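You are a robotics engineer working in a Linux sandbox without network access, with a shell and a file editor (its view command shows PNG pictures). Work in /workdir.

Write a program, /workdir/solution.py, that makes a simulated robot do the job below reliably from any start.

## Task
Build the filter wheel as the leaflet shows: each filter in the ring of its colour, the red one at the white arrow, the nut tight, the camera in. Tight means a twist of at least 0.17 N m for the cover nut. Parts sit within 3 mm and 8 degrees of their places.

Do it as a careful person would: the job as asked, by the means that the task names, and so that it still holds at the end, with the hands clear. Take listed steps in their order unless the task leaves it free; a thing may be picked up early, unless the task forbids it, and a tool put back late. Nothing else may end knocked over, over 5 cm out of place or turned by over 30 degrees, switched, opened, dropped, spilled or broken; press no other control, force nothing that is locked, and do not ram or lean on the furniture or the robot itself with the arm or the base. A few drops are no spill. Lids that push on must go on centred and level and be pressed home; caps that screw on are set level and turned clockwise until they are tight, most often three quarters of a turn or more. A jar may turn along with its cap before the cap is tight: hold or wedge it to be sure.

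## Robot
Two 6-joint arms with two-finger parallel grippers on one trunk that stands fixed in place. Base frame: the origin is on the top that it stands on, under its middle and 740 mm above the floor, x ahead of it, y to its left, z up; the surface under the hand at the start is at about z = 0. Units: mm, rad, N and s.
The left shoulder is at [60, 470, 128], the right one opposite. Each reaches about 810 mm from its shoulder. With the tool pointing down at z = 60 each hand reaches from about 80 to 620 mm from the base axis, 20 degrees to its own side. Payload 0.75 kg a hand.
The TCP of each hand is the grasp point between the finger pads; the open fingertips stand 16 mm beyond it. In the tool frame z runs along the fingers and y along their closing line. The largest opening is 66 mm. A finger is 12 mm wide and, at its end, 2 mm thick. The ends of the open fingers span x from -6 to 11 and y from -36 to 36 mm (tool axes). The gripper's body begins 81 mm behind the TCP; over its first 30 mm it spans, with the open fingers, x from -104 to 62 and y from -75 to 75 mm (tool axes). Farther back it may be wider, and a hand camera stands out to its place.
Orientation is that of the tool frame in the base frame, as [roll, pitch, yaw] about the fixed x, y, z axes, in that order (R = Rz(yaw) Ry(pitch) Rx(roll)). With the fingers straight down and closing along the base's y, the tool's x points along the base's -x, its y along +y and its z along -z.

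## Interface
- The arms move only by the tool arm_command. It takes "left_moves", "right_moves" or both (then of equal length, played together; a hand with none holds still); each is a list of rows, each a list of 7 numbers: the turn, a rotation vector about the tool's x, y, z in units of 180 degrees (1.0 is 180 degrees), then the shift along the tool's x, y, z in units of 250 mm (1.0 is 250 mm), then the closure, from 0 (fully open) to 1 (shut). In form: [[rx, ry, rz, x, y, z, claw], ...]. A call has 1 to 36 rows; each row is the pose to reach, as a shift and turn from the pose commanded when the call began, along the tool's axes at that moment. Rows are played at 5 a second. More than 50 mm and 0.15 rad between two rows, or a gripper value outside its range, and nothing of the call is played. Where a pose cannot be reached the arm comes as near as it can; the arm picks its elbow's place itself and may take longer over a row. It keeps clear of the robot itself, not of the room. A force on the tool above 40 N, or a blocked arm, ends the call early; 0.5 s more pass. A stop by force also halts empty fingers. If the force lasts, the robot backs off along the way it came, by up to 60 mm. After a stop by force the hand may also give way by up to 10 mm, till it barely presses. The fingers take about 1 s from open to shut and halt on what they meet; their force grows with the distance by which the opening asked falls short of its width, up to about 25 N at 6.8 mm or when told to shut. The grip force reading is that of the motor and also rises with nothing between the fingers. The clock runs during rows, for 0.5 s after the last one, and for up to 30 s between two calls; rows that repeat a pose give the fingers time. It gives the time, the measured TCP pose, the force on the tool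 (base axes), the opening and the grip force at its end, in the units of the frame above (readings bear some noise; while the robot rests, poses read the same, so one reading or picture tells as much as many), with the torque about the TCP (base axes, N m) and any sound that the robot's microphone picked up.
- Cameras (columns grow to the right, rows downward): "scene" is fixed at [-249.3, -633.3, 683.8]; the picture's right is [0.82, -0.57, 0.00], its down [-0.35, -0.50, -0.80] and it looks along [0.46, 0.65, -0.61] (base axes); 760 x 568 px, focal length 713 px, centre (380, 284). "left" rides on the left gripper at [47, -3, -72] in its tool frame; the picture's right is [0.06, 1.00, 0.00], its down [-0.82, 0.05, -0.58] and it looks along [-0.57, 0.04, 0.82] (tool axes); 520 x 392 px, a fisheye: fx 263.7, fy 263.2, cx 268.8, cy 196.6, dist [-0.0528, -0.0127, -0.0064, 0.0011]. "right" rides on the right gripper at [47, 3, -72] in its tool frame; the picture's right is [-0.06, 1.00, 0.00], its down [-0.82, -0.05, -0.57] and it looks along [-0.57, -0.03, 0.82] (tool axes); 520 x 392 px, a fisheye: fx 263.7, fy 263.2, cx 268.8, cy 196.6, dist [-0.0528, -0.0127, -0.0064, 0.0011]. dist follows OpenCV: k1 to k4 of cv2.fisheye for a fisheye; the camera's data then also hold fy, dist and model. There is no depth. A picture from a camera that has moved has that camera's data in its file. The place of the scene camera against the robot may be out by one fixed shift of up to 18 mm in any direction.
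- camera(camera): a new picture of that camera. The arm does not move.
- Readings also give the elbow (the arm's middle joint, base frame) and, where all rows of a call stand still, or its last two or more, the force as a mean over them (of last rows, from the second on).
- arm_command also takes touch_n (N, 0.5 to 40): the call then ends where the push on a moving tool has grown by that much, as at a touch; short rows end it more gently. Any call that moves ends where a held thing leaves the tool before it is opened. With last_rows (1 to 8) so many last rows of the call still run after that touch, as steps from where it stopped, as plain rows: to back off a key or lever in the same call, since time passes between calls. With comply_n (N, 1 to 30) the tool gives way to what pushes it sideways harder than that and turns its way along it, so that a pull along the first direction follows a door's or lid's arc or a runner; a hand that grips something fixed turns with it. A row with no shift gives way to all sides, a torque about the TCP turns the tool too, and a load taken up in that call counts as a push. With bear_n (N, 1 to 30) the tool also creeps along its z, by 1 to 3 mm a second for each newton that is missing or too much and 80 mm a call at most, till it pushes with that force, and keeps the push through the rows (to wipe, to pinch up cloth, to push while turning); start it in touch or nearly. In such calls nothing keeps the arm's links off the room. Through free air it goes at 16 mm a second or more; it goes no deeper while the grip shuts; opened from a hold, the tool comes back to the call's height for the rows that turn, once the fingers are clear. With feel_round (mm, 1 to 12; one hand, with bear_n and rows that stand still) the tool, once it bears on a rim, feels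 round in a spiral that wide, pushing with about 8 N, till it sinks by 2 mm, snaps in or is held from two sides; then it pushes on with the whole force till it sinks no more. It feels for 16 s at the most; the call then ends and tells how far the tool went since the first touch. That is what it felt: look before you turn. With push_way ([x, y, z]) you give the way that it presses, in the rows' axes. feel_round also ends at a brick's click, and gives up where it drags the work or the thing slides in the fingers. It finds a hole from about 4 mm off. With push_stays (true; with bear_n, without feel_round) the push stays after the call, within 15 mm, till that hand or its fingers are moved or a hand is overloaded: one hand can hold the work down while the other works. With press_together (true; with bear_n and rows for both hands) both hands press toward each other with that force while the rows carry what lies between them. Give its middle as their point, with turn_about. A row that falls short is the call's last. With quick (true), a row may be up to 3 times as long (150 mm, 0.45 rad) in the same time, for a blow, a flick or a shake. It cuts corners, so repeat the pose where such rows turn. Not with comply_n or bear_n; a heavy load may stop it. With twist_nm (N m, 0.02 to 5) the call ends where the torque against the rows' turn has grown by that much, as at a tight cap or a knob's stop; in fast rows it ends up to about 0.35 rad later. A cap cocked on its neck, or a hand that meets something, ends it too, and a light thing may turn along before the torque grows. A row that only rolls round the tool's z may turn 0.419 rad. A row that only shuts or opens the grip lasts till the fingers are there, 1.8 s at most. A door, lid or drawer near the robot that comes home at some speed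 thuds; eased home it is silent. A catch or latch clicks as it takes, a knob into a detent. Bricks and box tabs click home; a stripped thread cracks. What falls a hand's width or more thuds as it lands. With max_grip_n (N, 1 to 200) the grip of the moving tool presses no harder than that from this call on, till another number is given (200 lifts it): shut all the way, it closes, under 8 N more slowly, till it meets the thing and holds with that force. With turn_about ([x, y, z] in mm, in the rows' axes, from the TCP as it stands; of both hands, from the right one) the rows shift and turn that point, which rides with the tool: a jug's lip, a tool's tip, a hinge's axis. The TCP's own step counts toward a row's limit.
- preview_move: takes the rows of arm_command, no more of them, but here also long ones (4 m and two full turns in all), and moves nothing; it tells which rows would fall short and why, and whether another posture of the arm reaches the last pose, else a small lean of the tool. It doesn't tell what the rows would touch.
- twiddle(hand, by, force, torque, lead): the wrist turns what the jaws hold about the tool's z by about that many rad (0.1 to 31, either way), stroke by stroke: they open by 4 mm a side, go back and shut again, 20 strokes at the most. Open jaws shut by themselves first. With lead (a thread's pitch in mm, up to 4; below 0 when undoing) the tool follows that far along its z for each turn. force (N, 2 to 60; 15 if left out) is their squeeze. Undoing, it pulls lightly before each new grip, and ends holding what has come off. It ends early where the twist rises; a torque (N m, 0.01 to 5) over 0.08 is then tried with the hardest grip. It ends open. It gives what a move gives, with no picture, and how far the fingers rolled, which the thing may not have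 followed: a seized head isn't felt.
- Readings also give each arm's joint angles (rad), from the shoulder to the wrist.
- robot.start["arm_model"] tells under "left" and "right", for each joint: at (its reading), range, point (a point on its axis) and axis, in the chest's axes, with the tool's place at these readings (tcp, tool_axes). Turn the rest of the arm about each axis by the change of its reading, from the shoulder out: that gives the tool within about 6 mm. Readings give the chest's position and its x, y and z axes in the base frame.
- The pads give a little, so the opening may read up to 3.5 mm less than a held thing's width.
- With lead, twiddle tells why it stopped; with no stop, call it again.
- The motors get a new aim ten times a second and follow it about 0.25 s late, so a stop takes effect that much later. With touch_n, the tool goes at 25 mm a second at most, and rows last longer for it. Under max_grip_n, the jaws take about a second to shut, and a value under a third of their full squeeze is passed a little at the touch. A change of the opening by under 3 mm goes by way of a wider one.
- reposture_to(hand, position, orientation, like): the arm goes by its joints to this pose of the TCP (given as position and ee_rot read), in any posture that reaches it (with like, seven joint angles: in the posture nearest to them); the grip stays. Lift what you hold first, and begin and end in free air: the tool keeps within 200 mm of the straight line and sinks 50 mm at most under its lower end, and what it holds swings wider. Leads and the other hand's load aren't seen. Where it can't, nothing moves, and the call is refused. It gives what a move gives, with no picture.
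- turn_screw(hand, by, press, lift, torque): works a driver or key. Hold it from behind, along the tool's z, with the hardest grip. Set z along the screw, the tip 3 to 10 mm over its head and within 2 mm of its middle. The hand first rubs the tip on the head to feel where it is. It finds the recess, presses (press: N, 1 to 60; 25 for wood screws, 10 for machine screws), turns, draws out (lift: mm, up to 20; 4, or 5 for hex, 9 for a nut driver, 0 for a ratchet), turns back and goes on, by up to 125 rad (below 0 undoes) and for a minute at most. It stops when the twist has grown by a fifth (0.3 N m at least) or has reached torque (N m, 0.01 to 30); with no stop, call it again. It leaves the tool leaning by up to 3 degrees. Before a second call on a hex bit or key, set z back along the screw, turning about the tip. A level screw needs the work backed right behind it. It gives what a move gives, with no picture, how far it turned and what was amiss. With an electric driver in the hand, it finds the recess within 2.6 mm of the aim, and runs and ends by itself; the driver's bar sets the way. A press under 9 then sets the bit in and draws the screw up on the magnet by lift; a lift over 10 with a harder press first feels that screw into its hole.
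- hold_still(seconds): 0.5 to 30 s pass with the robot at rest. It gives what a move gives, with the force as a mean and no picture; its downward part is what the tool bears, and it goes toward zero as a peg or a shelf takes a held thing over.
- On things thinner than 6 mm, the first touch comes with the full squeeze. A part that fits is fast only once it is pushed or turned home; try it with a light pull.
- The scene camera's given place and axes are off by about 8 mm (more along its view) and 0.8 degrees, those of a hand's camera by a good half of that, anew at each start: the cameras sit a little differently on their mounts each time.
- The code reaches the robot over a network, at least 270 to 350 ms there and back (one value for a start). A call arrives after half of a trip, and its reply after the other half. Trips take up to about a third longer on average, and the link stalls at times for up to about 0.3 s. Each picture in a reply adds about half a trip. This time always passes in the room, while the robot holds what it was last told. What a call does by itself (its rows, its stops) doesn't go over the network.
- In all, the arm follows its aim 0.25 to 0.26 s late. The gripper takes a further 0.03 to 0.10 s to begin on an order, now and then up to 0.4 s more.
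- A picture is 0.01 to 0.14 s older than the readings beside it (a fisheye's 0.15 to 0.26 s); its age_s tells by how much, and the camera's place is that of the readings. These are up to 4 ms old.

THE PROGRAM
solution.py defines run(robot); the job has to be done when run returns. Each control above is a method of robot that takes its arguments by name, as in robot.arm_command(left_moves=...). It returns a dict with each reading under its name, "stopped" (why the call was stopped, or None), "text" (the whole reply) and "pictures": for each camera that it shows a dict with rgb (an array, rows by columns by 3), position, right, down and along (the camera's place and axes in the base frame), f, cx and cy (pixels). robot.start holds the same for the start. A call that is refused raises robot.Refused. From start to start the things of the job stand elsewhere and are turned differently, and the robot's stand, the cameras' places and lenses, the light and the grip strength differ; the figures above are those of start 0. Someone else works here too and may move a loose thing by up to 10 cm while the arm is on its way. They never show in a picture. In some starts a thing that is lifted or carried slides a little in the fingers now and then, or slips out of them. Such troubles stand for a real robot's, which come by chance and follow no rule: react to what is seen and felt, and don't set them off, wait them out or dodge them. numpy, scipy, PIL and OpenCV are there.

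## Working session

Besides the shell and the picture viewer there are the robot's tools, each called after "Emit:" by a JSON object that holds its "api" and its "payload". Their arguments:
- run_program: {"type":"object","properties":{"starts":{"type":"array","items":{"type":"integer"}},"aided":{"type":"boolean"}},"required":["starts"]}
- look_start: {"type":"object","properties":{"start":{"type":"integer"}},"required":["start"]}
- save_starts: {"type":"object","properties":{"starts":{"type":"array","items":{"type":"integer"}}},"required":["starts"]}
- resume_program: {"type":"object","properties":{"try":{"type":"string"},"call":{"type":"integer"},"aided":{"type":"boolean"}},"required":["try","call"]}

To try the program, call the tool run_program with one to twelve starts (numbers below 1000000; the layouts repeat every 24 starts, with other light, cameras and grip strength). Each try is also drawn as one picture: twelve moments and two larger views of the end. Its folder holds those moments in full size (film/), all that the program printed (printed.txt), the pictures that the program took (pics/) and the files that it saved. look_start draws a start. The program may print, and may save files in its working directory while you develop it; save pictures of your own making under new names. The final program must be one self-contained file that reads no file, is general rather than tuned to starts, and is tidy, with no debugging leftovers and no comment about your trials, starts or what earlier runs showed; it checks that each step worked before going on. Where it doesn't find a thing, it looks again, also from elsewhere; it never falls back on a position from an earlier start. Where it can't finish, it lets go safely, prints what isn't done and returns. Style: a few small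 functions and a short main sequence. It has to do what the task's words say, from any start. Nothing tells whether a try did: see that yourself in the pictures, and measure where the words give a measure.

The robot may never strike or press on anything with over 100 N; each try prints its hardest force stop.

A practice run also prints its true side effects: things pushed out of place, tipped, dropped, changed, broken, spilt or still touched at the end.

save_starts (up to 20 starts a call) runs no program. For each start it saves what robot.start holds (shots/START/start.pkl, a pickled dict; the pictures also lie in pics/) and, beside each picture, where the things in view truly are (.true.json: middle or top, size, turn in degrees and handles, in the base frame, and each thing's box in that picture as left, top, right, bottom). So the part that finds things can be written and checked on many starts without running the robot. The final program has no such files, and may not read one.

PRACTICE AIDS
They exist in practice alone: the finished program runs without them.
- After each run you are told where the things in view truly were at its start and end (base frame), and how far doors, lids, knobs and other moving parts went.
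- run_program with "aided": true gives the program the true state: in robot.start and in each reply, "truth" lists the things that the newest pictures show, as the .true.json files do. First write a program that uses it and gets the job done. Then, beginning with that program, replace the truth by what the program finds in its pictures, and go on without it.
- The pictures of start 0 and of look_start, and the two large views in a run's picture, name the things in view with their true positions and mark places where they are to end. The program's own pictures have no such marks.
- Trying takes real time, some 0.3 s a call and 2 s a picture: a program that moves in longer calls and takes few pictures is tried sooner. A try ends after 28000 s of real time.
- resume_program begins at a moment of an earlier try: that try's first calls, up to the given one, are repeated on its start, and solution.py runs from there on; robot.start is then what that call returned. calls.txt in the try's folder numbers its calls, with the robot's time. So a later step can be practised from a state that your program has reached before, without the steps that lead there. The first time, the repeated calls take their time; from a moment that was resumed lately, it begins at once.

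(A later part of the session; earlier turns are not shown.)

```bash
cd /workdir && cat src/60_plan.py src/70_look.py
```

```text
# ---------------------------------------------------------------- planning

SPINS = np.arange(24) * np.pi / 12
WALL = 640  # to the left of the board's middle


@functools.cache
def hand_points(opening):
    """Points on the fingers, the gripper's body, its camera and the wrist, in the tool frame."""
    blades = [[x, side * (opening / 2 + y), TIP - back] for back in [*range(0, 20, 4), *range(20, 75, 8)] for side in (1, -1)
              for x in np.linspace(-2 - 0.37 * back, 8.5 + 0.2 * back, 4) for y in (back / 10, np.interp(back, [0, 42, 50], [2, 22, 45]))]
    return np.vstack([blades, [*itertools.product(np.linspace(-104, 62, 8), np.linspace(-75, 75, 7), (-81, -111))],
                      [*itertools.product((45, 65, 78), (-22, 0, 22), (-64,))], [*itertools.product((-45, 45), (-45, 45), (-160, -200, -240))]])


def grip_pose(part, spin, lean):
    """The tool's pose in the part's frame when it pinches the part's axis."""
    axes = turn(Z * spin) @ turn(Y * lean) @ DOWN
    pinch = np.array([0 if part.name == "nut" and not lean else 3, 0, TIP - 5.5 * np.sin(lean) ** 2])
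    height = part.grip[1] + 5 * abs(np.sin(lean)) if abs(lean) < 1.2 else part.core + 0.3 * part.height * np.cos(lean)
    return frame(height * Z - axes @ pinch, axes)


def gaze(arm, place, roll, lean, side, offset):
    """The pose that has the place at this offset in the tool frame; roll and leans count from the arm's own bearing."""
    axes = turn(Z * heading(place - arm.pivots[1])) @ turn([side * arm.sign, -lean, 0]) @ turn(Z * roll * arm.sign) @ DOWN
    return frame(place - axes @ offset, axes)


def lookout(arm, bearing=0.0, roll=0.0):
    """A pose high over the table on a circle round the shoulder."""
    place = arm.pivots[1] * [1, 1, 0] + turn(Z * bearing * arm.sign) @ [310, 0, 230]
    return frame(place, turn(Z * (bearing + roll) * arm.sign) @ turn(Y * 0.25) @ DOWN)


class Bench:
    """The arms, the parts and what else stands in the way."""
    ground = grid_of(TABLE + [[-200], [200]], 4, 0)

    def __init__(self, robot):
        self.arms, self.parts = [Arm(robot, "left"), Arm(robot, "right")], all_parts()
        self.housing, self.board, self.clutter = self.parts["housing"], None, None
        self.failures, self.dice, self.refused = 0, np.random.default_rng(0), robot.Refused

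    def map_clutter(self, views):
        """Notes what stands behind the board: a wide thing rises away from the robot, as the leaflet does; any other is a box."""
        taken = (fuse(views, "clutter", self.ground)[0] > 0.7) & (self.ground[..., 0] > self.board[0, 3] + 105)
        for part in self.parts.values():
            if part.pose is not None:
                taken &= np.linalg.norm((self.ground - part.middle())[..., :2], axis=-1) > max(part.radius, part.height / 2)
        taken = ndimage.binary_fill_holes(ndimage.binary_closing(ndimage.binary_opening(taken, np.ones((2, 2))), np.ones((2, 2))))
        boxes = ndimage.binary_opening(taken, np.ones((12, 12)))
        sheets = ndimage.binary_dilation(ndimage.binary_opening(boxes, np.ones((5, 40))), iterations=12, mask=taken)
        run = 4 * np.cumsum(np.maximum.accumulate(sheets), 0)
        heights = np.where(run > 0, np.minimum(2 * run, 270), 70 * boxes)
        outside, nearest = ndimage.distance_transform_edt(heights == 0, 4, return_indices=True)
        self.clutter = np.float32([heights[tuple(nearest)], np.maximum(ndimage.distance_transform_edt(heights, 4) - 4, 0) - outside + 2])

    def intrusion(self, points):
        """How deep each point lies in something, or below zero how far it is from the nearest thing."""
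        cells = (points[:, :2] - self.ground[0, 0, :2]).T / 4
        height, inset = (ndimage.map_coordinates(layer, cells, order=1, mode="nearest") for layer in self.clutter)
        x, y, z = carry(inverse(self.board), points).T
        depths = [np.minimum(0.45 * (height - points[:, 2]), inset + 0.05 * z), np.min([100 - abs(x), 360 - abs(y), -z], 0), -BOARD - z, y - WALL]
        solids = [(np.eye(4), [(0, 52, 110), (0, 35, 900)])] + [(frame(arm.pivots[1] * [1, 1, 0]), [(0, 80, 150)]) for arm in self.arms]
        for pose, bulk in solids + [(part.pose, part.bulk) for part in self.parts.values() if part.pose is not None]:
            x, y, z = carry(inverse(pose), points).T
            depths += [np.minimum(radius - np.hypot(x - middle, y), height / 2 - abs(z - height / 2)) for middle, radius, height in bulk]
        return np.max(depths, 0)

    def crowding(self, pose, opening):
        """By how much the hand comes nearer to something than it should."""
        points = hand_points(opening)
        return (self.intrusion(carry(pose, points)) + np.minimum(2 + 0.1 * (TIP - points[:, 2]), 12)).max()

    def cost(self, arm, pose, opening=WIDEST):
        """How awkward a pose is: crowded, leaning, far off or near the joints' limits. From 30 on it is not to be used.
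        After failures it may be closer, and some chance is added so that the next try goes another way."""
        crowding, wrist = self.crowding(pose, opening) - self.failures, carry(pose, -WRIST * Z) + 25 * Z - arm.pivots[1]
        cost = (5 * max(crowding, 0) + 0.2 * max(crowding + 6, 0) + 2 * (1 + pose[2, 2]) + 2 * self.failures * self.dice.random()
                + np.interp(arm.elbow_room(shifted(pose, 30 * Z)), [12, 22, 45], [30, 5, 0])
                + np.interp(np.linalg.norm(wrist), [550, 585, 602, 612], [0, 2, 10, 30]) + max(170 - np.hypot(*wrist[:2]), 0) / 2)
        joints = arm.solve(pose) if cost < 30 else None
        if joints is None:
            return max(cost, 30) + 70
        margin = min(abs(joints[4]) - 0.2, *(joints - arm.limits[:, 0]), *(arm.limits[:, 1] - joints))
        return cost + 200 * max(0.2 - margin, 0) + 0.15 * joints[5] ** 2 + joints[3] ** 2

    def easiest(self, arm, poses, opening=WIDEST):
        return min(poses, key=lambda pose: self.cost(arm, pose, opening))

    def plan_grip(self, arm, part, seat, leans):
        """The grip that best suits both where the part lies and its seat, with its cost."""
        options = []
        for lean in {*leans, *np.negative(leans)}:
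            grips = [grip_pose(part, spin, lean) for spin in SPINS]
            takes, puts = (np.array([self.cost(arm, pose @ grip, part.grip[0] + 12) for grip in grips]) for pose in (part.pose, seat))
            options += zip(takes + (puts.min() if part.round else puts) + 12 * min(lean ** 2, 0.25), grips)
        return min(options, key=lambda option: option[0])

    def plan(self, arm, part):
        """A grip and where to go with it: the part's seat (None), else a free place to stand it on, else one to lay it on across the arm."""
        upright = self.free_place(arm)
        across = turn(Z * heading(upright[:3, 3] - arm.pivots[1])) @ turn(X * np.pi / 2)
        lying = frame(upright[:3, 3] + part.radius * Z - part.core * across[:, 2], across)
        for place, leans, limit in ((None, [0] if part.name == "nut" else [0, 0.15, 0.3, 0.45], 45),
                                    (upright, [*np.arange(0, 0.6, 0.16), *np.arange(0.64, 1.15, 0.08)], 70),
                                    (lying, [1.57, 1.75, 1.9, 2.05, 2.25], 70)):
            cost, grip = self.plan_grip(arm, part, self.seat(part) if place is None else place, leans)
            LOG("cost", cost, "lean", np.degrees(np.pi - tilt(grip)), None if place is None else place[:3, 3])  #D
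            if cost < limit:
                return grip, place
        raise Trouble(f"there is no room to grip the {part.name} part")

    def free_place(self, arm):
        """The roomiest place on the arm's half of the board."""
        places = carry(self.board, [[x, y * arm.sign, 0] for x in (-60, -30, 0, 30) for y in range(130, 320, 20)])
        others = [(part.middle(), part.radius) for part in self.parts.values() if part.pose is not None]
        return frame(max(places, key=lambda place: min(np.linalg.norm(place - middle) - radius for middle, radius in others)))

    def call(self, arm):
        """Parks the other arm and gives this one."""
        for other in self.arms:
            if other is not arm:
                self.park(other)
        return arm

    def park(self, arm):
        if np.linalg.norm(gap(arm.pose, lookout(arm))[:3]) > 40:
            self.travel(arm, lookout(arm))

    def seat(self, part):
        base, offset, _ = SEATS[part.name]
        return self.parts[base].pose @ frame(offset)

    def blocked(self, arm, start, end):
        """Whether the hand or its load would come too near something between two poses."""
        change = gap(end, start)
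        for share in np.linspace(0, 1, int(np.linalg.norm(change * [1, 1, 1, 80, 80, 80]) / 12) + 2):
            pose = nudge(start, share * change)
            lowest = carry(pose @ arm.held, arm.load.hull) if arm.load else carry(pose, hand_points(WIDEST)[:64])
            if max(self.crowding(pose, WIDEST) + 3, self.intrusion(lowest).max() + 14) > 0:
                return True
        return False

    def travel(self, arm, pose):
        """Goes up, across and down to a pose, no higher than needed, and by way of the board if the straight way is blocked."""
        middle = gaze(arm, carry(self.board, [-30, 190 * arm.sign, 0]), 0, 0, 0, 50 * Z)
        for stops, height in itertools.product(([arm.pose, pose], [arm.pose, middle, pose]), range(50, 190, 20)):
            way = [arm.within_reach(shifted(stop, Z * max(0, height - stop[2, 3]))) for stop in stops]
            if not any(self.blocked(arm, *leg) for leg in zip(way, way[1:])):
                break
        else: LOG("no clear way")  #D
        if len(way) > 2: LOG("detour", height)  #D
        for stop in way:
            if min(np.linalg.norm(gap(stop, other) * [1, 1, 1, 100, 100, 100]) for other in (arm.pose, pose)) > 5:
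                arm.move(stop, rest=0)
        arm.move(arm.within_reach(pose), step=25)


# ---------------------------------------------------------------- looking

SWEEP = [(0.15, -1.57), (-0.25, -1.57), (-0.7, -1.57), (-1.15, -1.57), (-1.6, -1.57), (-1.4, 1.57), (-0.95, 1.57), (-0.5, 1.57), (-0.08, 1.57)]
GAZES = [(0, 0.3, 0, 190), (1, 0.5, -0.2, 130), (2, 0.2, 0.2, 120), (0, 0.1, 0, 115), (-2, 0.2, -0.2, 120), (-1, 0.5, 0.2, 130), (0, 0.3, 0, 120)]
MIDDLE = np.array([[120, -200], [400, 220]])
SURE, LIKELY = 0.5, 0.36


def look_from(arm, poses):
    views = []
    for pose in poses:
        arm.move(pose)
        views.append(arm.look())
    return views


def sweep(arm):
    return look_from(arm, [lookout(arm, *stop) for stop in SWEEP])


def leads_to(bench, part, views, corners, floor=5):
    """The poses in which the part may lie, the likeliest first. Places that a part of like size takes are left out."""
    others = [other for other in bench.parts.values() if other is not part and other.pose is not None]
    return [fit.pose for fit in spot(views, part, corners, floor) if fit.score > (SURE if part.radius > 50 else LIKELY) * 0.85
            and all(np.hypot(*(other.middle() - part.middle(fit.pose))[:2]) + abs(other.radius - part.radius) > 15
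                    or fit.score > 0.6 for other in others)]


def survey(bench):
    """Looks over the table with both hands, calibrates both arms on the housing and notes where everything is."""
    housing, wide, close, sightings = bench.housing, [], [], []
    bench.arms[1].move(lookout(bench.arms[1], roll=-1.57))
    for arm in bench.arms:
        views = sweep(arm)
        find_fingers(arm, views)
        wide += [(arm, view) for view in views]
        fits = [fit for view in views[2:8] for fit in spot([arm.view(view.picture, view.joints)], housing, MIDDLE)]
        if not fits or max(fits).score < LIKELY:
            raise Trouble("the housing is nowhere to be seen")
        place = max(fits).pose[:3, 3] * [1, 1, 0] + BOARD * Z
        for view in look_from(arm, [gaze(arm, place, *angles, distance * Z) for *angles, distance in GAZES]):
            close.append((arm, view))
            sightings += [(arm, view, fit) for fit in spot([view], housing, around(place, 45))[:1] if fit.score > 0.62]
        arm.move(shifted(arm.pose, 60 * Z), rest=0)
        arm.move(lookout(arm), rest=0)
    housing.pose = calibrate(bench.arms, sightings)
    close = [(arm, arm.view(view.picture, view.joints)) for arm, view in close]
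    sightings = [(arm, view, Fit([view], housing.shape, housing.pose, housing.spread)) for arm, view in close]
    LOG("sightings", *["%.2f" % sighting[2].score for sighting in sightings])  #D
    bench.board = housing.pose = calibrate(bench.arms, [sighting for sighting in sightings if sighting[2].score > 0.55])
    housing.placed, bench.arms[0].wall = True, bench.board[1, 3] + WALL
    views = [arm.view(view.picture, view.joints) for arm, view in wide]
    for part in (bench.parts[name] for name in ORDER):
        part.leads = leads_to(bench, part, views, TABLE)
        part.pose = part.leads.pop(0) if part.leads else None
        LOG("lead", part.name, *[ERR(bench, part, pose) for pose in [part.pose] + part.leads if pose is not None])  #D
    bench.map_clutter(views)


def inspect(bench, arm, place, distance):
    """Two views of a place from different sides."""
    views = []
    for rolls, offset in (((-0.6, 0, 0.6), [-30, 0, distance + 28]), ((-2, -1.2, 1.2, 2), [3, 0, distance])):
        for back in (0, 40, 80, 130):
            pose = bench.easiest(arm, [gaze(arm, place, roll, lean, side, offset + back * Z) for roll in rolls
                                       for lean in (0, 0.3, -0.25, -0.5) for side in (0, 0.3, -0.3)])
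            if bench.crowding(arm.within_reach(pose), WIDEST) < 0:
                break
        bench.travel(arm, pose)
        views.append(arm.look())
    return views


def find(bench, part):
    """Looks closely where the part is thought to be; failing that, around there and then over the whole table.
    Gives the arm that found it and that arm's views of it."""
    leads, sweeps = [part.pose] * (part.pose is not None) + part.leads, list(bench.arms)
    floor, part.leads, last = part.pose[2, 3] if part.placed else 5, [], part.pose if part.placed else None
    for _ in range(7):
        while sweeps and not leads:
            arm = bench.call(sweeps.pop(-1 if part.name in ORDER[-3:] else 0))
            bench.travel(arm, lookout(arm))
            leads = leads_to(bench, part, sweep(arm), TABLE, floor)[:3]
        if not leads:
            break
        part.pose = leads.pop(0)
        place = part.middle()
        arm = bench.call(min(bench.arms, key=lambda arm: np.linalg.norm(arm.pivots[1] - place)))
        views = inspect(bench, arm, place, 75 + max(part.radius, part.height) / 2)
        poses = [pose for view in views[::-1] for pose in leads_to(bench, part, [view], around(place, 130), floor)[:2]]
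        near = [pose for pose in poses if np.linalg.norm(part.middle(pose) - place) < 35]
        fit = max(polish(views, part, pose) for pose in near + [part.pose])
        LOG("find", part.name, place, "%.2f" % fit.score, ERR(bench, part, fit.pose), len(near), *["| " + ERR(bench, part, pose) for pose in poses])  #D
        for view in views: SHOT("find", view, part, fit)  #D
        if fit.score > (0.39 if near and part.round else SURE if near or part.placed else 0.62):
            part.pose = fit.pose
            return arm, views
        leads = [pose for pose in poses if np.linalg.norm(part.middle(pose) - place) > 35][:1] + leads
    part.pose = last
    raise Trouble(f"the {part.name} part is nowhere to be seen")


def check_grip(arm):
    """Looks how the held part sits in the fingers now. Gives the view, with that part left out."""
    part, view = arm.load, arm.look()
    base, view.pose = view.pose, arm.mount
    fit = max(Fit([view], part.outline, arm.held, np.array([2.5, 0.4, 2.5, 0.02, 0.12, 0.05]), search) for search in (2.5, 7))
    SHOT("hand", view, part, fit)  #D
    LOG("in hand", part.name, "%.2f" % fit.score, gap(fit.pose, arm.held) * [1, 1, 1, 57, 57, 57], "open", arm.opening)  #D
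    if fit.score < 0.25 or abs(arm.opening - part.grip[0] + 1) > 3:
        raise Trouble(f"the {part.name} part is not properly in the fingers")
    arm.held = fit.pose
    view.hide(carry(arm.held, part.hull), 3)
    view.pose = base
    return view


def refit(bench, views, names):
    """Fits those of the named parts that are on the wheel, from the top down, each hiding what lies behind it. Gives their scores."""
    scores = {}
    for part in (bench.parts[name] for name in names if bench.parts[name].placed):
        fit = Fit(views, part.shape, part.pose, part.spread * [0.4, 0.4, 0.4, 0.5, 0.5, 0.3], 2.5)
        if fit.score < 0.62:
            wide = max(Fit(views, part.shape, part.pose @ frame(axes=turn(Z * spin)), part.spread, 10)
                       for spin in ([0] if part.round else [0, 0.2, -0.2, 0.4, -0.4]))
            fit = wide if wide.score > max(fit.score + 0.1, LIKELY) else fit
        for view in views: SHOT("refit", view, part, fit)  #D
        LOG("  refit", part.name, "%.2f" % fit.score, gap(fit.pose, part.pose) * [1, 1, 1, 57, 57, 57])  #D
        scores[part.name] = fit.score
        if fit.score > 0.28:
            part.pose = fit.pose
        for view in views:
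            view.hide(carry(part.pose, part.hull), 2)
    return scores


def review(bench, arm):
    """Looks at the wheel, follows it if it has moved, and notes which of the parts in sight sit as they should."""
    cover, nut = bench.parts["cover"], bench.parts["nut"]
    names = ("camera", "nut", "cover") if cover.placed else (*FILTERS, "disc", "housing")
    base = cover if cover.placed else bench.housing
    scores = refit(bench, inspect(bench, arm, base.middle(), 115), names)
    if scores[base.name] < SURE:
        before, views = base.pose, find(bench, base)[1]
        change = gap(base.pose, before) * [1, 1, 0, 0, 0, 1]
        for part in bench.parts.values():
            if part.placed and part is not base:
                part.pose = nudge(before, change) @ inverse(before) @ part.pose
        scores = refit(bench, views, names)
    for part in (bench.parts[name] for name in scores if name != "housing"):
        miss = inverse(bench.seat(part)) @ part.pose
        aside, spin = np.hypot(*miss[:2, 3]), abs(heading(miss[:3, 0])) * (not part.round)
        LOG("  review", part.name, miss[:3, 3], "tilt", np.degrees(tilt(miss)), "yaw", np.degrees(spin), TRUE(part.name))  #D
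        if not (part.seated and part in (cover, nut)):
            slop = 3 if part is cover else 1
            part.placed = scores[part.name] > LIKELY and aside < 8 and miss[2, 3] > -7
            part.seated = part.placed and part is not nut and aside < 2.5 * slop and spin < 0.04 * slop and miss[2, 3] < 2.5 and tilt(miss) < 0.1
            if not part.seated: LOG("  UNSEATED", part.name, part.placed)  #D
    if cover.seated:
        bench.housing.pose = cover.pose @ frame(-SEATS["cover"][1])
    LOG("  housing", TRUE("housing"))  #D
```

```bash
cd /workdir && cat src/80_work.py dbg.py dev.py sh.py
```

```text
# ---------------------------------------------------------------- handling

TAPS = [np.zeros(6)] * 2 + [np.r_[radius * turn(Z * 2.4 * k)[:, 0], 0, 0, 0.008 * radius * (-1) ** k]
                            for k, radius in enumerate([1, 1, 1, 1.5, 1.5, 2, 2, 2])]
THREAD, PRESS = 6.3, 6
TIGHT, DRAG = 0.17, 0.09  # N m; the wrist reads up to DRAG more than the nut gets


def grasp(bench, arm, part, grip, views):
    """Closes the fingers on the part, looking once more that it is still there."""
    bench.travel(arm, part.pose @ grip @ frame(-(35 + part.height / 2) * Z))
    views = [*views, arm.look()]
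    fit, last = (Fit(some, part.shape, part.pose, part.spread, 3) for some in (views, views[-1:]))
    LOG("hover %.2f %.2f" % (fit.score, last.score), ERR(bench, part, fit.pose)); SHOT("hover", views[-1], part, last)  #D
    if last.score < 0.3 or np.linalg.norm(part.middle(last.pose) - part.middle(fit.pose)) > 5:
        raise Trouble(f"the {part.name} part is no longer where it was")
    level = part.round and tilt(fit.pose) < 0.1
    part.pose = frame(part.middle(fit.pose) - part.core * Z, levelled(fit.pose)[:3, :3]) if level else fit.pose
    tool = part.pose @ grip
    arm.grip(part.grip[0] + 12)
    above = arm.within_reach(tool @ frame(-(15 + part.height / 3) * Z))
    arm.move(above, step=10)
    arm.settle(above, within=1.2)
    arm.move(tool, step=4, touch_n=15)
    arm.settle(tool, within=0.6)
    LOG("at grip", gap(arm.pose, tool) * [1, 1, 1, 57, 57, 57])  #D
    close(arm, part, inverse(arm.pose) @ part.pose)


def close(arm, part, held):
    arm.grip(0)
    arm.load, arm.held, part.pose = part, shifted(held, -Y * carry(held, part.grip[1] * Z)[1]), None
    check_grip(arm)


def release(arm):
    """Opens the fingers and draws them back."""
    part, arm.load = arm.load, None
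    if part:
        part.pose = arm.pose @ arm.held
        if arm.opening < 8 and not part.placed:
            part.pose[2, 3] = BOARD
        arm.grip(part.grip[0] + 12)
    arm.move(arm.within_reach(arm.pose @ frame(-45 * Z)), step=10, rest=0)
    arm.grip(WIDEST)


def height_over(arm, seat):
    return gap(arm.pose @ arm.held, seat)[2]


def lower(arm, seat):
    """Feeds the held part down towards the seat till it bears. Gives the height that is left."""
    aimed = height = height_over(arm, seat)
    while aimed > -14 and height - aimed < (1.5 if arm.force[2] > 6 else 6):
        keep, aimed = 0.6 if height - aimed < 2 else 1, aimed - 3
        arm.creep(shifted(seat, aimed * Z) @ inverse(arm.held), arm.held[:3, 3], keep)
        height = height_over(arm, seat)
        if aimed < 14 or height - aimed > 1.5: LOG("    down", aimed, gap(arm.pose @ arm.held, seat) * [1, 1, 1, 57, 57, 57], arm.force)  #D
    return height


def lift(arm, height):
    arm.move(arm.within_reach(shifted(arm.pose, height * Z)), step=8, rest=0)


def carry_over(bench, arm, seat, height):
    """Takes the held part to this height over the seat. Gives the turn about its axis that suits the arm best."""
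    spins = [frame(axes=turn(Z * spin)) for spin in (SPINS if arm.load.round else [0])]
    spin = min(spins, key=lambda spin: bench.cost(arm, seat @ spin @ inverse(arm.held), arm.load.grip[0] + 12))
    bench.travel(arm, shifted(seat, height * Z) @ spin @ inverse(arm.held))
    return spin


def set_down(bench, arm, place):
    """Stands the held part on a free place."""
    lift(arm, 25 + SEATS[arm.load.name][2] * arm.load.placed)
    arm.load.placed = False
    place = place @ carry_over(bench, arm, place, 30)
    with contextlib.suppress(Trouble):
        check_grip(arm)
    arm.move(shifted(place, 8 * Z) @ inverse(arm.held), step=8)
    lower(arm, place)
    release(arm)


def insert(bench, arm, part):
    """Brings the held part onto its seat. Where it catches, lifts it a little, looks again and tries close by."""
    (base, _, entry), seat = SEATS[part.name], bench.seat(part)
    spin = frame(axes=levelled(inverse(seat) @ arm.pose @ arm.held)[:3, :3]) if part.round else np.eye(4)
    height = min(height_over(arm, seat), entry) if part.placed else entry
    if not part.placed:
        lift(arm, 25)
        check_grip(arm)
        spin = carry_over(bench, arm, seat, entry + 20)
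    for tap in TAPS:
        view = check_grip(arm)
        if part.round:
            refit(bench, [view], [name for name in (*FILTERS * (base == "disc"), "nut", base) if name != part.name])
        seat = nudge(bench.seat(part) @ spin, tap)
        above = shifted(seat, (height + 3.5) * Z) @ inverse(arm.held)
        arm.move(above, step=5)
        arm.settle(above, arm.held[:3, 3], 0.5)
        LOG("over seat", gap(arm.pose @ arm.held, seat) * [1, 1, 1, 57, 57, 57], TRUE(part.name), TRUE(base))  #D
        height = lower(arm, seat)
        if not part.round and 3 < height < entry - 4:
            arm.send([np.zeros(6)] * 3, bear_n=6, feel_round=3, push_way=(-arm.pose[2, :3]).tolist())
            arm.goal, height = arm.joints, height_over(arm, seat)
            LOG("felt", gap(arm.pose @ arm.held, seat) * [1, 1, 1, 57, 57, 57], arm.force)  #D
        if -4 < height < 2.3 + THREAD * (part.name == "nut"):
            part.placed = True
            return
        arm.move(shifted(arm.pose, 8 * Z), step=4)
    raise Trouble(f"the {part.name} part does not go onto its seat")


def stroke(arm):
    """Turns the held nut clockwise as far as the wrist allows, and in a few short steps once it stiffens.
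    Pressing on it keeps the wheel from turning along. Gives the greatest twist."""
    stiff, most = 0, 0
    while (room := 2.9 - arm.wound) > 0.08 and stiff < 5 and most < TIGHT + DRAG + 0.06 and arm.opening > 21.5:
        options = {} if stiff else {"twist_nm": 0.12}
        stopped = arm.roll(min(room, 0.09 if stiff else 1.5), 0.05 if stiff else 0.13, bear_n=PRESS, **options)
        stiff, most = stiff + 1 if stopped or arm.twist > 0.16 else 0, max(most, arm.twist * (not stopped))
        LOG("  turned %.2f twist %.2f" % (arm.wound, arm.twist), arm.force, arm.opening, arm.reply[arm.side + "_grip_force"], stopped and stopped[:60])  #D
    arm.send([[0, 0, 0, 0, 0, -np.clip(arm.force[2] / 1.4, 0, 7)]])
    return most


def regrip(bench, arm, nut):
    """Opens the fingers, turns the wrist back and grips the nut again on its axis."""
    nut.pose, arm.load = arm.pose @ arm.held, None
    arm.grip(nut.grip[0] + 12)
    while arm.wound > -2.65:
        arm.roll(-min(arm.wound + 2.8, 2.9), 0.35)
    view = arm.look()
    fit = Fit([view], nut.shape, nut.pose, np.array([3, 3, 2, 0.01, 0.01, 1]), 4)
    if fit.score < 0.22:
        raise Trouble("the nut is not under the hand")
    tool = frame(carry(fit.pose, (nut.grip[1] + TIP) * Z), swing(arm.pose[:3, 2], -bench.seat(nut)[:3, 2]) @ arm.pose[:3, :3])
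    LOG("regrip %.2f" % fit.score, gap(arm.pose, tool) * [1, 1, 1, 57, 57, 57], gap(fit.pose, bench.seat(nut))[2], TRUE("nut"), TRUE("cover")); SHOT("regrip", view, nut, fit)  #D
    arm.settle(tool, within=0.6)
    close(arm, nut, inverse(arm.pose) @ fit.pose)


def screw(bench, arm, nut):
    """Screws the nut down till it is tight. Where the fingers slip early, a few more strokes draw it on."""
    twist, twists = None, []
    for _ in range(14):
        if twist is not None or arm.wound > 2 or np.hypot(*arm.held[:2, 3]) > 2.5 or tilt(arm.held) < np.pi - 0.07:
            regrip(bench, arm, nut)
        twist = stroke(arm)
        LOG("stroke %.2f" % twist, height_over(arm, bench.seat(nut)))  #D
        twists += [twist] * int(twist > TIGHT and height_over(arm, bench.seat(nut)) < 3.5)
        if twists and max(twists) > TIGHT + DRAG + 0.03 * max(3 - len(twists), -1):
            nut.seated = True
            return
    raise Trouble("the nut does not get tight")


def fit_part(bench, part):
    """Takes the part to its seat; one that cannot be gripped for that is first set down on a better place."""
    arm, views = find(bench, part)
    grip, place = bench.plan(arm, part)
    grasp(bench, arm, part, grip, views)
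    if place is not None:
        return set_down(bench, arm, place)
    if not (part.name == "nut" and part.placed):
        insert(bench, arm, part)
    if part.name == "nut":
        screw(bench, arm, part)
    release(arm)
    review(bench, arm)


def let_go(bench):
    """Empties the hands and parks them; what is still held is put down on the board, unless it is on its seat."""
    for arm in bench.arms:
        with contextlib.suppress(Trouble, bench.refused):
            arm.send([np.zeros(6)])
            if arm.load and arm.opening > 8 and not arm.load.placed:
                set_down(bench, arm, bench.free_place(arm))
        with contextlib.suppress(Trouble, bench.refused):
            if arm.closure:
                release(arm)
            bench.park(arm)


def build(bench):
    """Fits the parts in their order, each till it is seen to sit. Gives the names of those that are left."""
    tries, failures, looked = dict.fromkeys(ORDER, 0), dict.fromkeys(ORDER, 0), True
    while (todo := [name for name in ORDER if not bench.parts[name].seated]) and tries[todo[0]] < 9:
        part, bench.failures = bench.parts[todo[0]], min(failures[todo[0]], 4)
        LOG("=====", todo[0], tries[todo[0]] + 1); SAVE(bench)  #D
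        try:
            tries[part.name] += 1
            if not looked or part.name == "cover":
                review(bench, bench.call(bench.arms[part.name in ORDER[-3:]]))
            if all(bench.parts[name].seated for name in ORDER[:ORDER.index(part.name)]) and not part.seated:
                fit_part(bench, part)
            looked = True
        except (Trouble, bench.refused) as trouble:
            print(f"Trying again: {trouble}")
            LOG("TROUBLE", trouble)  #D
            failures[part.name] += 1
            looked = not (part.placed or any(arm.load for arm in bench.arms))
            let_go(bench)
    return todo


def run(robot):
    bench = Bench(robot)
    for _ in range(2):
        try:
            survey(bench)
            break
        except (Trouble, bench.refused) as trouble:
            print(f"Looking again: {trouble}")
    else:
        print("Not done:", ", ".join(ORDER))
        return
    todo = build(bench)
    let_go(bench)
    print("Not done: " + ", ".join(todo) if todo else "The filter wheel is built.")


import os, pickle, time
np.set_printoptions(suppress=True, precision=1, linewidth=200)
_N = {'housing': 'wheel housing', 'disc': 'filter disc', 'cover': 'wheel cover', 'nut': 'cover nut', 'camera': 'planet camera', **{c: c + ' filter' for c in FILTERS}}
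_T, _S, _C = {}, [], [0, 0.0]
_F = open('log.txt', 'w', buffering=1)
def LOG(*a):
    print('%4d %4.0f' % tuple(_C), *[('%.1f' % x if isinstance(x, float) else x) for x in a], file=_F)
def ERR(bench, part, pose):
    c = carry(pose, Z * {'disc': 10.5, 'cover': 15.5, 'housing': 29.5}.get(part.name, part.height / 2))
    t, h = _T.get(_N[part.name]), _T.get('wheel housing')
    s = 'tilt %.1f' % np.degrees(tilt(pose))
    if t is None or h is None: return '%s %s' % (c, s)
    H = bench.housing.pose
    c = carry(frame([264.6, h['centre'][1], 9]) @ inverse(H), c)
    return 'err %s %s/%d' % (c - t['centre'], s, t['tilt'])
def TRUE(name):
    t = _T.get(_N[name]); return t and (t['centre'], t['yaw'], t['tilt'], t['foot_top_z'])
def SHOT(tag, view, part, fit):
    _S.append((_C[0], tag, part.name, view.picture, view.pose, view.clear, None if fit is None else (fit.pose, fit.score)))
def SAVE(bench):
    keep = [(a.robot, a.reply) for a in bench.arms], bench.refused, [p.outline for p in bench.parts.values()]
    d = dict(arms=[{k: v for k, v in vars(a).items() if k not in ('robot', 'reply', 'load')} for a in bench.arms], board=bench.board, clutter=bench.clutter,
             parts={n: {k: getattr(p, k) for k in ('pose', 'leads', 'placed', 'seated')} for n, p in bench.parts.items()})
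    _K[_C[0]] = pickle.dumps(d); pickle.dump(_K, open('ckpt.pkl', 'wb'))
_P, _K = [], {}
def PLAYED(*a): _P.append((_C[0],) + a)
class _Robot:
    def __init__(self, robot):
        self._r, self.start, self.Refused = robot, robot.start, robot.Refused
        for t in robot.start.get('truth', []): _T[t['name']] = t
    def __getattr__(self, name):
        def call(**k):
            _C[0] += 1
            r = getattr(self._r, name)(**k)
            for t in r.get('truth') or []: _T[t['name']] = t
            _C[1] = r.get('clock', _C[1])
            if r.get('stopped') or name not in ('arm_command', 'camera') or 'feel_round' in k or 'sound' in r['text'].lower() or 'hear' in r['text'].lower():
                LOG('   >', name, ' '.join(l for l in r['text'].split('\n') if not l.startswith(('left_', 'right_', 'chest', 'clock', 'left joints', 'right joints')))[:500])
            return r
        return call
_run = run
def run(robot):
    t0 = time.process_time()
    try: _run(_Robot(robot))
    except Exception:
        import traceback; LOG(traceback.format_exc()); print('EXC', traceback.format_exc()[-200:])
    finally:
        LOG('cpu', time.process_time() - t0); pickle.dump(_S, open('shots.pkl', 'wb')); pickle.dump({k: v for k, v in robot.start.items()}, open('start.pkl', 'wb'))
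import glob,pickle,json,sys,time
for f in sorted(glob.glob('/workdir/src/[1-8]*.py')): exec(compile(open(f).read(),f,'exec'))
np.set_printoptions(suppress=True,precision=2,linewidth=180)
def campose(p):
    return frame(p['position'],Rotation.from_matrix(np.array([p['right'],p['down'],p['along']]).T).as_matrix())
def draw(view,items,sc=2,box=None,txt=''):
    im=(255*(view.rgb[...,::-1]/255.)**0.8).astype(np.uint8); im[~view.clear]=im[~view.clear]//2+40
    im=cv2.resize(im,None,fx=sc,fy=sc,interpolation=cv2.INTER_CUBIC); U=[]
    for shape,pose in items:
        u=view.project(carry(pose,shape(carry(inverse(pose),view.pose[:3,3]))[:,:3])); U.append(u)
        for a in u: cv2.circle(im,(int((a[0]+.5)*sc*16),int((a[1]+.5)*sc*16)),12,(255,0,255),-1,cv2.LINE_AA,4)
    if np.isscalar(box):
        c=np.clip(np.median(np.vstack(U),0),[box,box],[520-box,392-box]); box=[c[0]-box,c[1]-box,c[0]+box,c[1]+box]
    if box is not None: box=[int(b*sc) for b in box]; im=im[box[1]:box[3],box[0]:box[2]]
    im=np.ascontiguousarray(im[::-1,::-1]); cv2.putText(im,txt,(2,12),0,0.42,(0,255,255),1); return im
def grid(ims,cols,fn='v/a.png'):
    h=max(i.shape[0] for i in ims); w=max(i.shape[1] for i in ims); rows=(len(ims)+cols-1)//cols
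    M=np.zeros((rows*h,cols*w,3),np.uint8)
    for k,i in enumerate(ims):
        r,c=divmod(k,cols); M[r*h:r*h+i.shape[0],c*w:c*w+i.shape[1]]=i
    cv2.imwrite(fn,M)
class Rb: pass
def truth(s):
    T={}
    for c in ['scene','left','right']:
        for t in json.load(open(f'/workdir/shots/{s%24}/pics/000_{c}.true.json'))['things']: T.setdefault(t['name'],t)
    N={'housing':'wheel housing','disc':'filter disc','cover':'wheel cover','nut':'cover nut','camera':'planet camera',**{c:c+' filter' for c in FILTERS},'leaflet':'filter wheel leaflet'}
    return {k:T.get(n) for k,n in N.items()}
SS=[25,27,28,29,31,36,37,39,40,44,46,47]
NAMES={'housing':'wheel housing','disc':'filter disc','cover':'wheel cover','nut':'cover nut','camera':'planet camera',**{c:c+' filter' for c in FILTERS}}
def load(s):
    st,LOG=pickle.load(open(f'/workdir/runs/009_start{s}/log.pkl','rb')); rb=Rb(); rb.start=st; out={}
    for side in('left','right'):
        A=Arm(rb,side); L=[l for l in LOG if l[0]==side]
        find_fingers(A,[A.view(l[2],l[3]) for l in L if l[1]=='survey']); out[side]=(A,L)
    return out
def crop(v,c,half,n=130):
    u=v.project(np.array(c,float)); d=np.linalg.norm(v.pose[:3,3]-c); w=int(2*half*264/d)
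    im=cv2.getRectSubPix(np.uint8(v.rgb),(w,w),tuple(map(float,u)))[::-1,::-1,::-1]
    return cv2.resize(im,(n,n),interpolation=cv2.INTER_CUBIC)
from dev import *
# usage: sh.py rundir [tags] [names] [box] [from] [to]
P=all_parts(); ims=[]
a=sys.argv+['']*6
for d in a[1].split(','):
  for c,tag,n,pic,pose,clear,fit in pickle.load(open(f'runs/{d}/shots.pkl','rb')):
    if (a[2] and tag not in a[2].split(',')) or (a[3] and n not in a[3].split(',')) or c<int(a[5] or 0) or c>int(a[6] or 99999): continue
    v=View(pic,pose); v.clear=clear; box=int(a[4] or 70)
    ims.append(draw(v,[(P[n].shape,fit[0])] if fit else [],sc=min(3,140/box) if box else 1,box=box if fit and box else None,txt='%d %s %s %.2f'%(c,tag,n,fit[1] if fit else 0)))
print(len(ims)); grid(ims[:20],5 if int(a[4] or 70) else 3)
```

```bash
cd /workdir && ls runs | tail -20; cat replay.py; cat probe.py; head -60 runs/024_start15/log.txt | cut -c1-220
```

```text
016_start2
016_start8
017_start2
018_start2
019_start13
020_start13
021_start15
021_start16
021_start7
022_start1
022_start2
022_start3
023_start15
024_start12
024_start15
024_start5
024_start7
025_start1
026_start1
027_start1
from dev import *
import os, dev
from PIL import Image
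def pics(d):
    for f in sorted(glob.glob(f'{d}/pics/*.png'),key=lambda f:int(os.path.basename(f).split('_')[0])):
        p=json.load(open(f[:-4]+'.json')) ; p['rgb']=np.array(Image.open(f).convert('RGB')); n,side=os.path.basename(f)[:-4].split('_')
        yield int(n),side,p
class Fake:
    def __init__(self,d):
        s=int(d.split('start')[1]); self.P=list(pics(d)); self.start=pickle.load(open(f'shots/{s%24}/start.pkl','rb'))
        self.q={k:[p for n,side,p in self.P if side==k and n>0] for k in('left','right')}
        if os.path.exists(f'{d}/start.pkl'): self.start=pickle.load(open(f'{d}/start.pkl','rb'))
    def camera(self,camera): return {'pictures':{camera:self.q[camera].pop(0)}}
def fake_move(self,pose,*a,**k): self.joints=self.solve(pose)
def job(d):
    dev.LOG=lambda *a:None; dev.ERR=lambda *a:''; Arm.move=fake_move; keep={}
    Bench.map_clutter=lambda self,views: keep.update(v=views); sp=dev.spot
    dev.spot=lambda v,p,c,*a: sp(v,p,c,*a) if p.name=='housing' else []
    b=Bench(Fake(d)); survey(b); s=int(d.split('start')[1]); T=truth(s); dev.spot=sp
    y0=T['housing']['centre'][1] if T['housing'] else 60
    W=frame([264.6,y0,9])@inverse(b.housing.pose)
    return [(v.picture,W@v.pose,v.clear) for v in keep['v']],T
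if __name__=='__main__':
    from multiprocessing import Pool
    out=pickle.load(open('wide.pkl','rb')); ds=sys.argv[1:]
    for d,r in zip(ds,Pool(2).map(job,ds)): out[int(d.split('start')[1])]=r
    pickle.dump(out,open('wide.pkl','wb')); print(sorted(out))

import pickle
def run(robot):
    out=[]; rng=np.random.default_rng(1)
    for side in ('right','left'):
        A=Arm(robot,side); A.move(lookout(A,-0.5))
        def pv(poses,op):
            o=inverse(A.pose); rows=[]
            for p in poses:
                r=o@p; rows.append([*(turn_vector(r)/np.pi),*(r[:3,3]/250),1-op/66])
            return robot.preview_move(**{side+'_moves':rows})['text']
        n=0
        while n<(110 if side=='right' else 40):
            b=-A.sign*rng.uniform(-0.3,1.7); lean=rng.choice([0,0.3,0.55,0.8]); d=rng.uniform(-np.pi,np.pi); roll=rng.uniform(-2.6,2.6); z=rng.uniform(15,45)
            R=turn(turn(Z*d)[:,0]*lean)@turn(Z*(b+roll))@DOWN
            ds=np.arange(310,100,-6); P=[frame(A.pivots[1]*[1,1,0]+turn(Z*b)@[r,0,z],R) for r in ds]
            if carry(P[0],hand_points(44))[:,2].min()<0: continue
            j=A.solve(P[0])
            if j is None or abs(j[5])>2.7 or abs(j[4])<0.3: continue
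            if n%50==0 and n: pass
            t=pv(P,44); out.append((side,A.pivots[1],P,ds,t)); n+=1
    pickle.dump(out,open('probe.pkl','wb')); print(out[0][-1][:300])
  73  158 sightings 0.74 0.59 0.83 0.86 0.55 0.84 0.69 0.87 0.89 0.88 0.91 0.78 0.86 0.91
  73  158 lead disc err [-6.3 -2.7 -3.9] tilt 3.0/0
  73  158 lead purple err [-9.8  2.6  3.7] tilt 14.6/0
  73  158 lead blue err [-5.3  0.3 -6.9] tilt 18.6/0
  73  158 lead green err [-10.5   1.1 -10.5] tilt 20.4/0
  73  158 lead yellow err [-8.9 -1.3 -8. ] tilt 16.3/0
  73  158 lead red err [-9.3  5.3 -2. ] tilt 34.2/0
  73  158 lead cover err [-6.8 -1.   1.2] tilt 0.5/0
  73  158 lead nut err [ 0.6 -1.6 -5.3] tilt 7.1/0 err [ 156.2 -181.7   -7.7] tilt 89.7/0 err [ 156.3 -117.5    0.5] tilt 89.0/0
  73  158 lead camera err [ 5.3  0.6 -2.3] tilt 97.3/90
  73  158 ===== disc 1
  77  195 find disc [278.1 125.    8.4] 0.68 err [-4.4 -0.1  1. ] tilt 1.0/0 2 | err [-3.8  0.2 -0.1] tilt 0.8/0 | err [-5.  -0.6  0.5] tilt 1.1/0
  77  195 cost 2.4 lean 8.6 None
  79  207 hover 0.64 0.83 err [-4.2  0.4  0. ] tilt 1.2/0
  82  213 at grip [ 0.3  0.3  0.3  0.  -0.2  0.4]
  84  215 in hand disc 0.81 [ 0.9 -0.8 -0.6 -0.3  0.4 -0.2] open 19.2
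  86  217 in hand disc 0.77 [-0.  -0.  -0.   0.  -0.1 -0. ] open 19.2
  89  222 in hand disc 0.75 [ 0.  -0.   0.1 -0.   0.1  0. ] open 19.2
  96  232 over seat [-1.  -1.  56.7 -0.6  0.8 -0.1] ([264.0, -44.0, 84.0], -90.0, 2, [71.0, 97.0]) ([265.0, -40.0, 39.0], -90.0, 0, [9.0, 68.0])
  97  233     down 53.7 [ 0.1 -0.2 56.1 -0.4  0.6 -0.1] [-0.1, 0.7, -1.0]
  99  236     down 47.7 [ 0.3 -0.8 51.2 -0.8  0.4 -0. ] [0.3, -2.2, 8.5]
 101  237 in hand disc 0.77 [ 0. -0. -0.  0.  0.  0.] open 19.2
 104  242 over seat [ 0.3  0.2 55.1 -0.1 -0.1  0.1] ([265.0, -43.0, 83.0], -90.0, 1, [70.0, 95.0]) ([265.0, -40.0, 39.0], -90.0, 0, [9.0, 68.0])
 106  245     down 49.1 [-1.  -1.2 51.1 -0.3  0.  -0.2] [1.0, -3.4, 7.3]
 108  246 in hand disc 0.78 [ 0. -0. -0.  0.  0. -0.] open 19.2
 115  256 over seat [ 0.3 -0.7 55.1 -0.7  0.3 -0.1] ([266.0, -44.0, 82.0], -90.0, 1, [70.0, 95.0]) ([265.0, -40.0, 39.0], -90.0, 0, [9.0, 68.0])
 117  258     down 49.1 [ 0.4 -0.8 51.1 -0.7  0.4  0. ] [-0.3, 0.9, 4.3]
 118  260     down 46.1 [ 0.5 -0.9 51.  -0.8  0.5 -0. ] [0.5, -0.4, 8.4]
 120  261 in hand disc 0.79 [-0.  0.  0. -0. -0.  0.] open 19.2
 125  268 over seat [-0.3  0.2 54.8  0.2 -0.3  0.1] ([264.0, -42.0, 82.0], -90.0, 1, [70.0, 95.0]) ([265.0, -40.0, 39.0], -90.0, 0, [9.0, 68.0])
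 126  270     down 51.8 [ 0.2 -1.2 53.3 -0.2 -0.5 -0.1] [1.7, -0.6, 0.1]
 127  271     down 48.8 [ 0.3 -0.9 50.9 -0.2 -0.5 -0.1] [1.0, -0.6, 4.4]
 128  272     down 45.8 [ 0.4 -1.3 51.  -0.5 -0.6 -0.1] [1.6, -2.7, 8.0]
 130  274 in hand disc 0.78 [ 0. -0. -0. -0. -0. -0.] open 19.2
 137  283 over seat [ 0.6 -1.6 55.5 -0.6  0.  -0.1] ([266.0, -46.0, 83.0], -90.0, 1, [71.0, 95.0]) ([265.0, -40.0, 39.0], -90.0, 0, [9.0, 68.0])
 139  286     down 49.5 [-0.5  1.2 51.1 -0.   0.4  0.2] [-0.6, 1.0, 3.4]
 140  287     down 46.5 [ 0.3 -0.9 50.9 -0.5  0.2  0.2] [-0.4, -0.2, 7.7]
 142  289 in hand disc 0.78 [ 0.  0. -0. -0.  0.  0.] open 19.2
 149  298 over seat [ 1.3 -1.8 56.1 -0.4 -0.5  0.1] ([267.0, -44.0, 83.0], -91.0, 1, [71.0, 95.0]) ([265.0, -40.0, 39.0], -90.0, 0, [9.0, 68.0])
 153  303     down 44.1 [-0.1  0.9 46.6 -0.  -0.2  0. ] [0.4, -2.0, -0.7]
 154  304     down 41.1 [ 0.3  0.5 43.2 -0.1 -0.2 -0. ] [-0.4, -1.0, 1.4]
 155  306     down 38.1 [ 0.3  0.2 40.1 -0.  -0.1 -0.1] [-0.5, 0.4, 0.4]
 156  307     down 35.1 [ 0.3  0.4 36.7  0.  -0.1  0.1] [-1.9, 4.6, 1.3]
 161  313     down 20.1 [-0.2  0.6 23.1 -0.   0.1  0. ] [-3.2, 6.0, 4.4]
 162  315     down 17.1 [ 0.3 -0.3 21.5 -0.4 -0.1 -0. ] [-2.0, 4.3, 8.5]
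 163  322    > arm_command the left tool went since the first touch: [0.2, -0.7, -21.3] stopped in row 3 (left hand): it sank and bears again, or is held from two sides; the commanded pose is now the measured one
 163  322 felt [ 0.6 -1.3  0.3 -0.7 -0.3  0.2] [-0.1, 1.6, -0.7]
 170  333   refit disc 0.61 [-0.6 -1.8  2.1  0.4  0.2  0.3]
 170  333   refit housing 0.73 [ 1.1 -2.2  2.3 -0.2 -0.1 -0.6]
 170  333   review disc [-0.1  0.2  0. ] tilt 0.2 yaw 0.4 ([267.0, -43.0, 28.0], -90.0, 0, [17.0, 38.0])
 170  333   housing ([266.0, -42.0, 39.0], -90.0, 0, [9.0, 68.0])
 170  333 ===== purple 1
 175  343 find purple [430.5 224.2   9.1] 0.64 err [-9.5  8.5 -0.7] tilt 0.4/0 2 | err [-10.3  10.    2.1] tilt 1.6/0 | err [-10.5   8.    1.5] tilt 1.6/0
 175  343 cost 11.2 lean 17.2 None
 179  356 hover 0.50 0.85 err [-9.6  9.1  0.2] tilt 1.1/0
 186  367 at grip [ 0.  -0.2  1.  -0.1  0.1  0. ]
 188  369 in hand purple 0.75 [ 0.4 -0.5  0.4 -0.7  0.4 -1.4] open 30.3
 190  371 in hand purple 0.71 [-0.3 -0.1  0.2 -0.1 -1.  -0.2] open 30.3
 194  379 in hand purple 0.76 [-0.1 -0.1  0.1 -0.  -0.4  0. ] open 30.3
 194  379   refit disc 0.75 [ 0.1 -0.5 -1.9 -0.9 -0.6  0. ]
```

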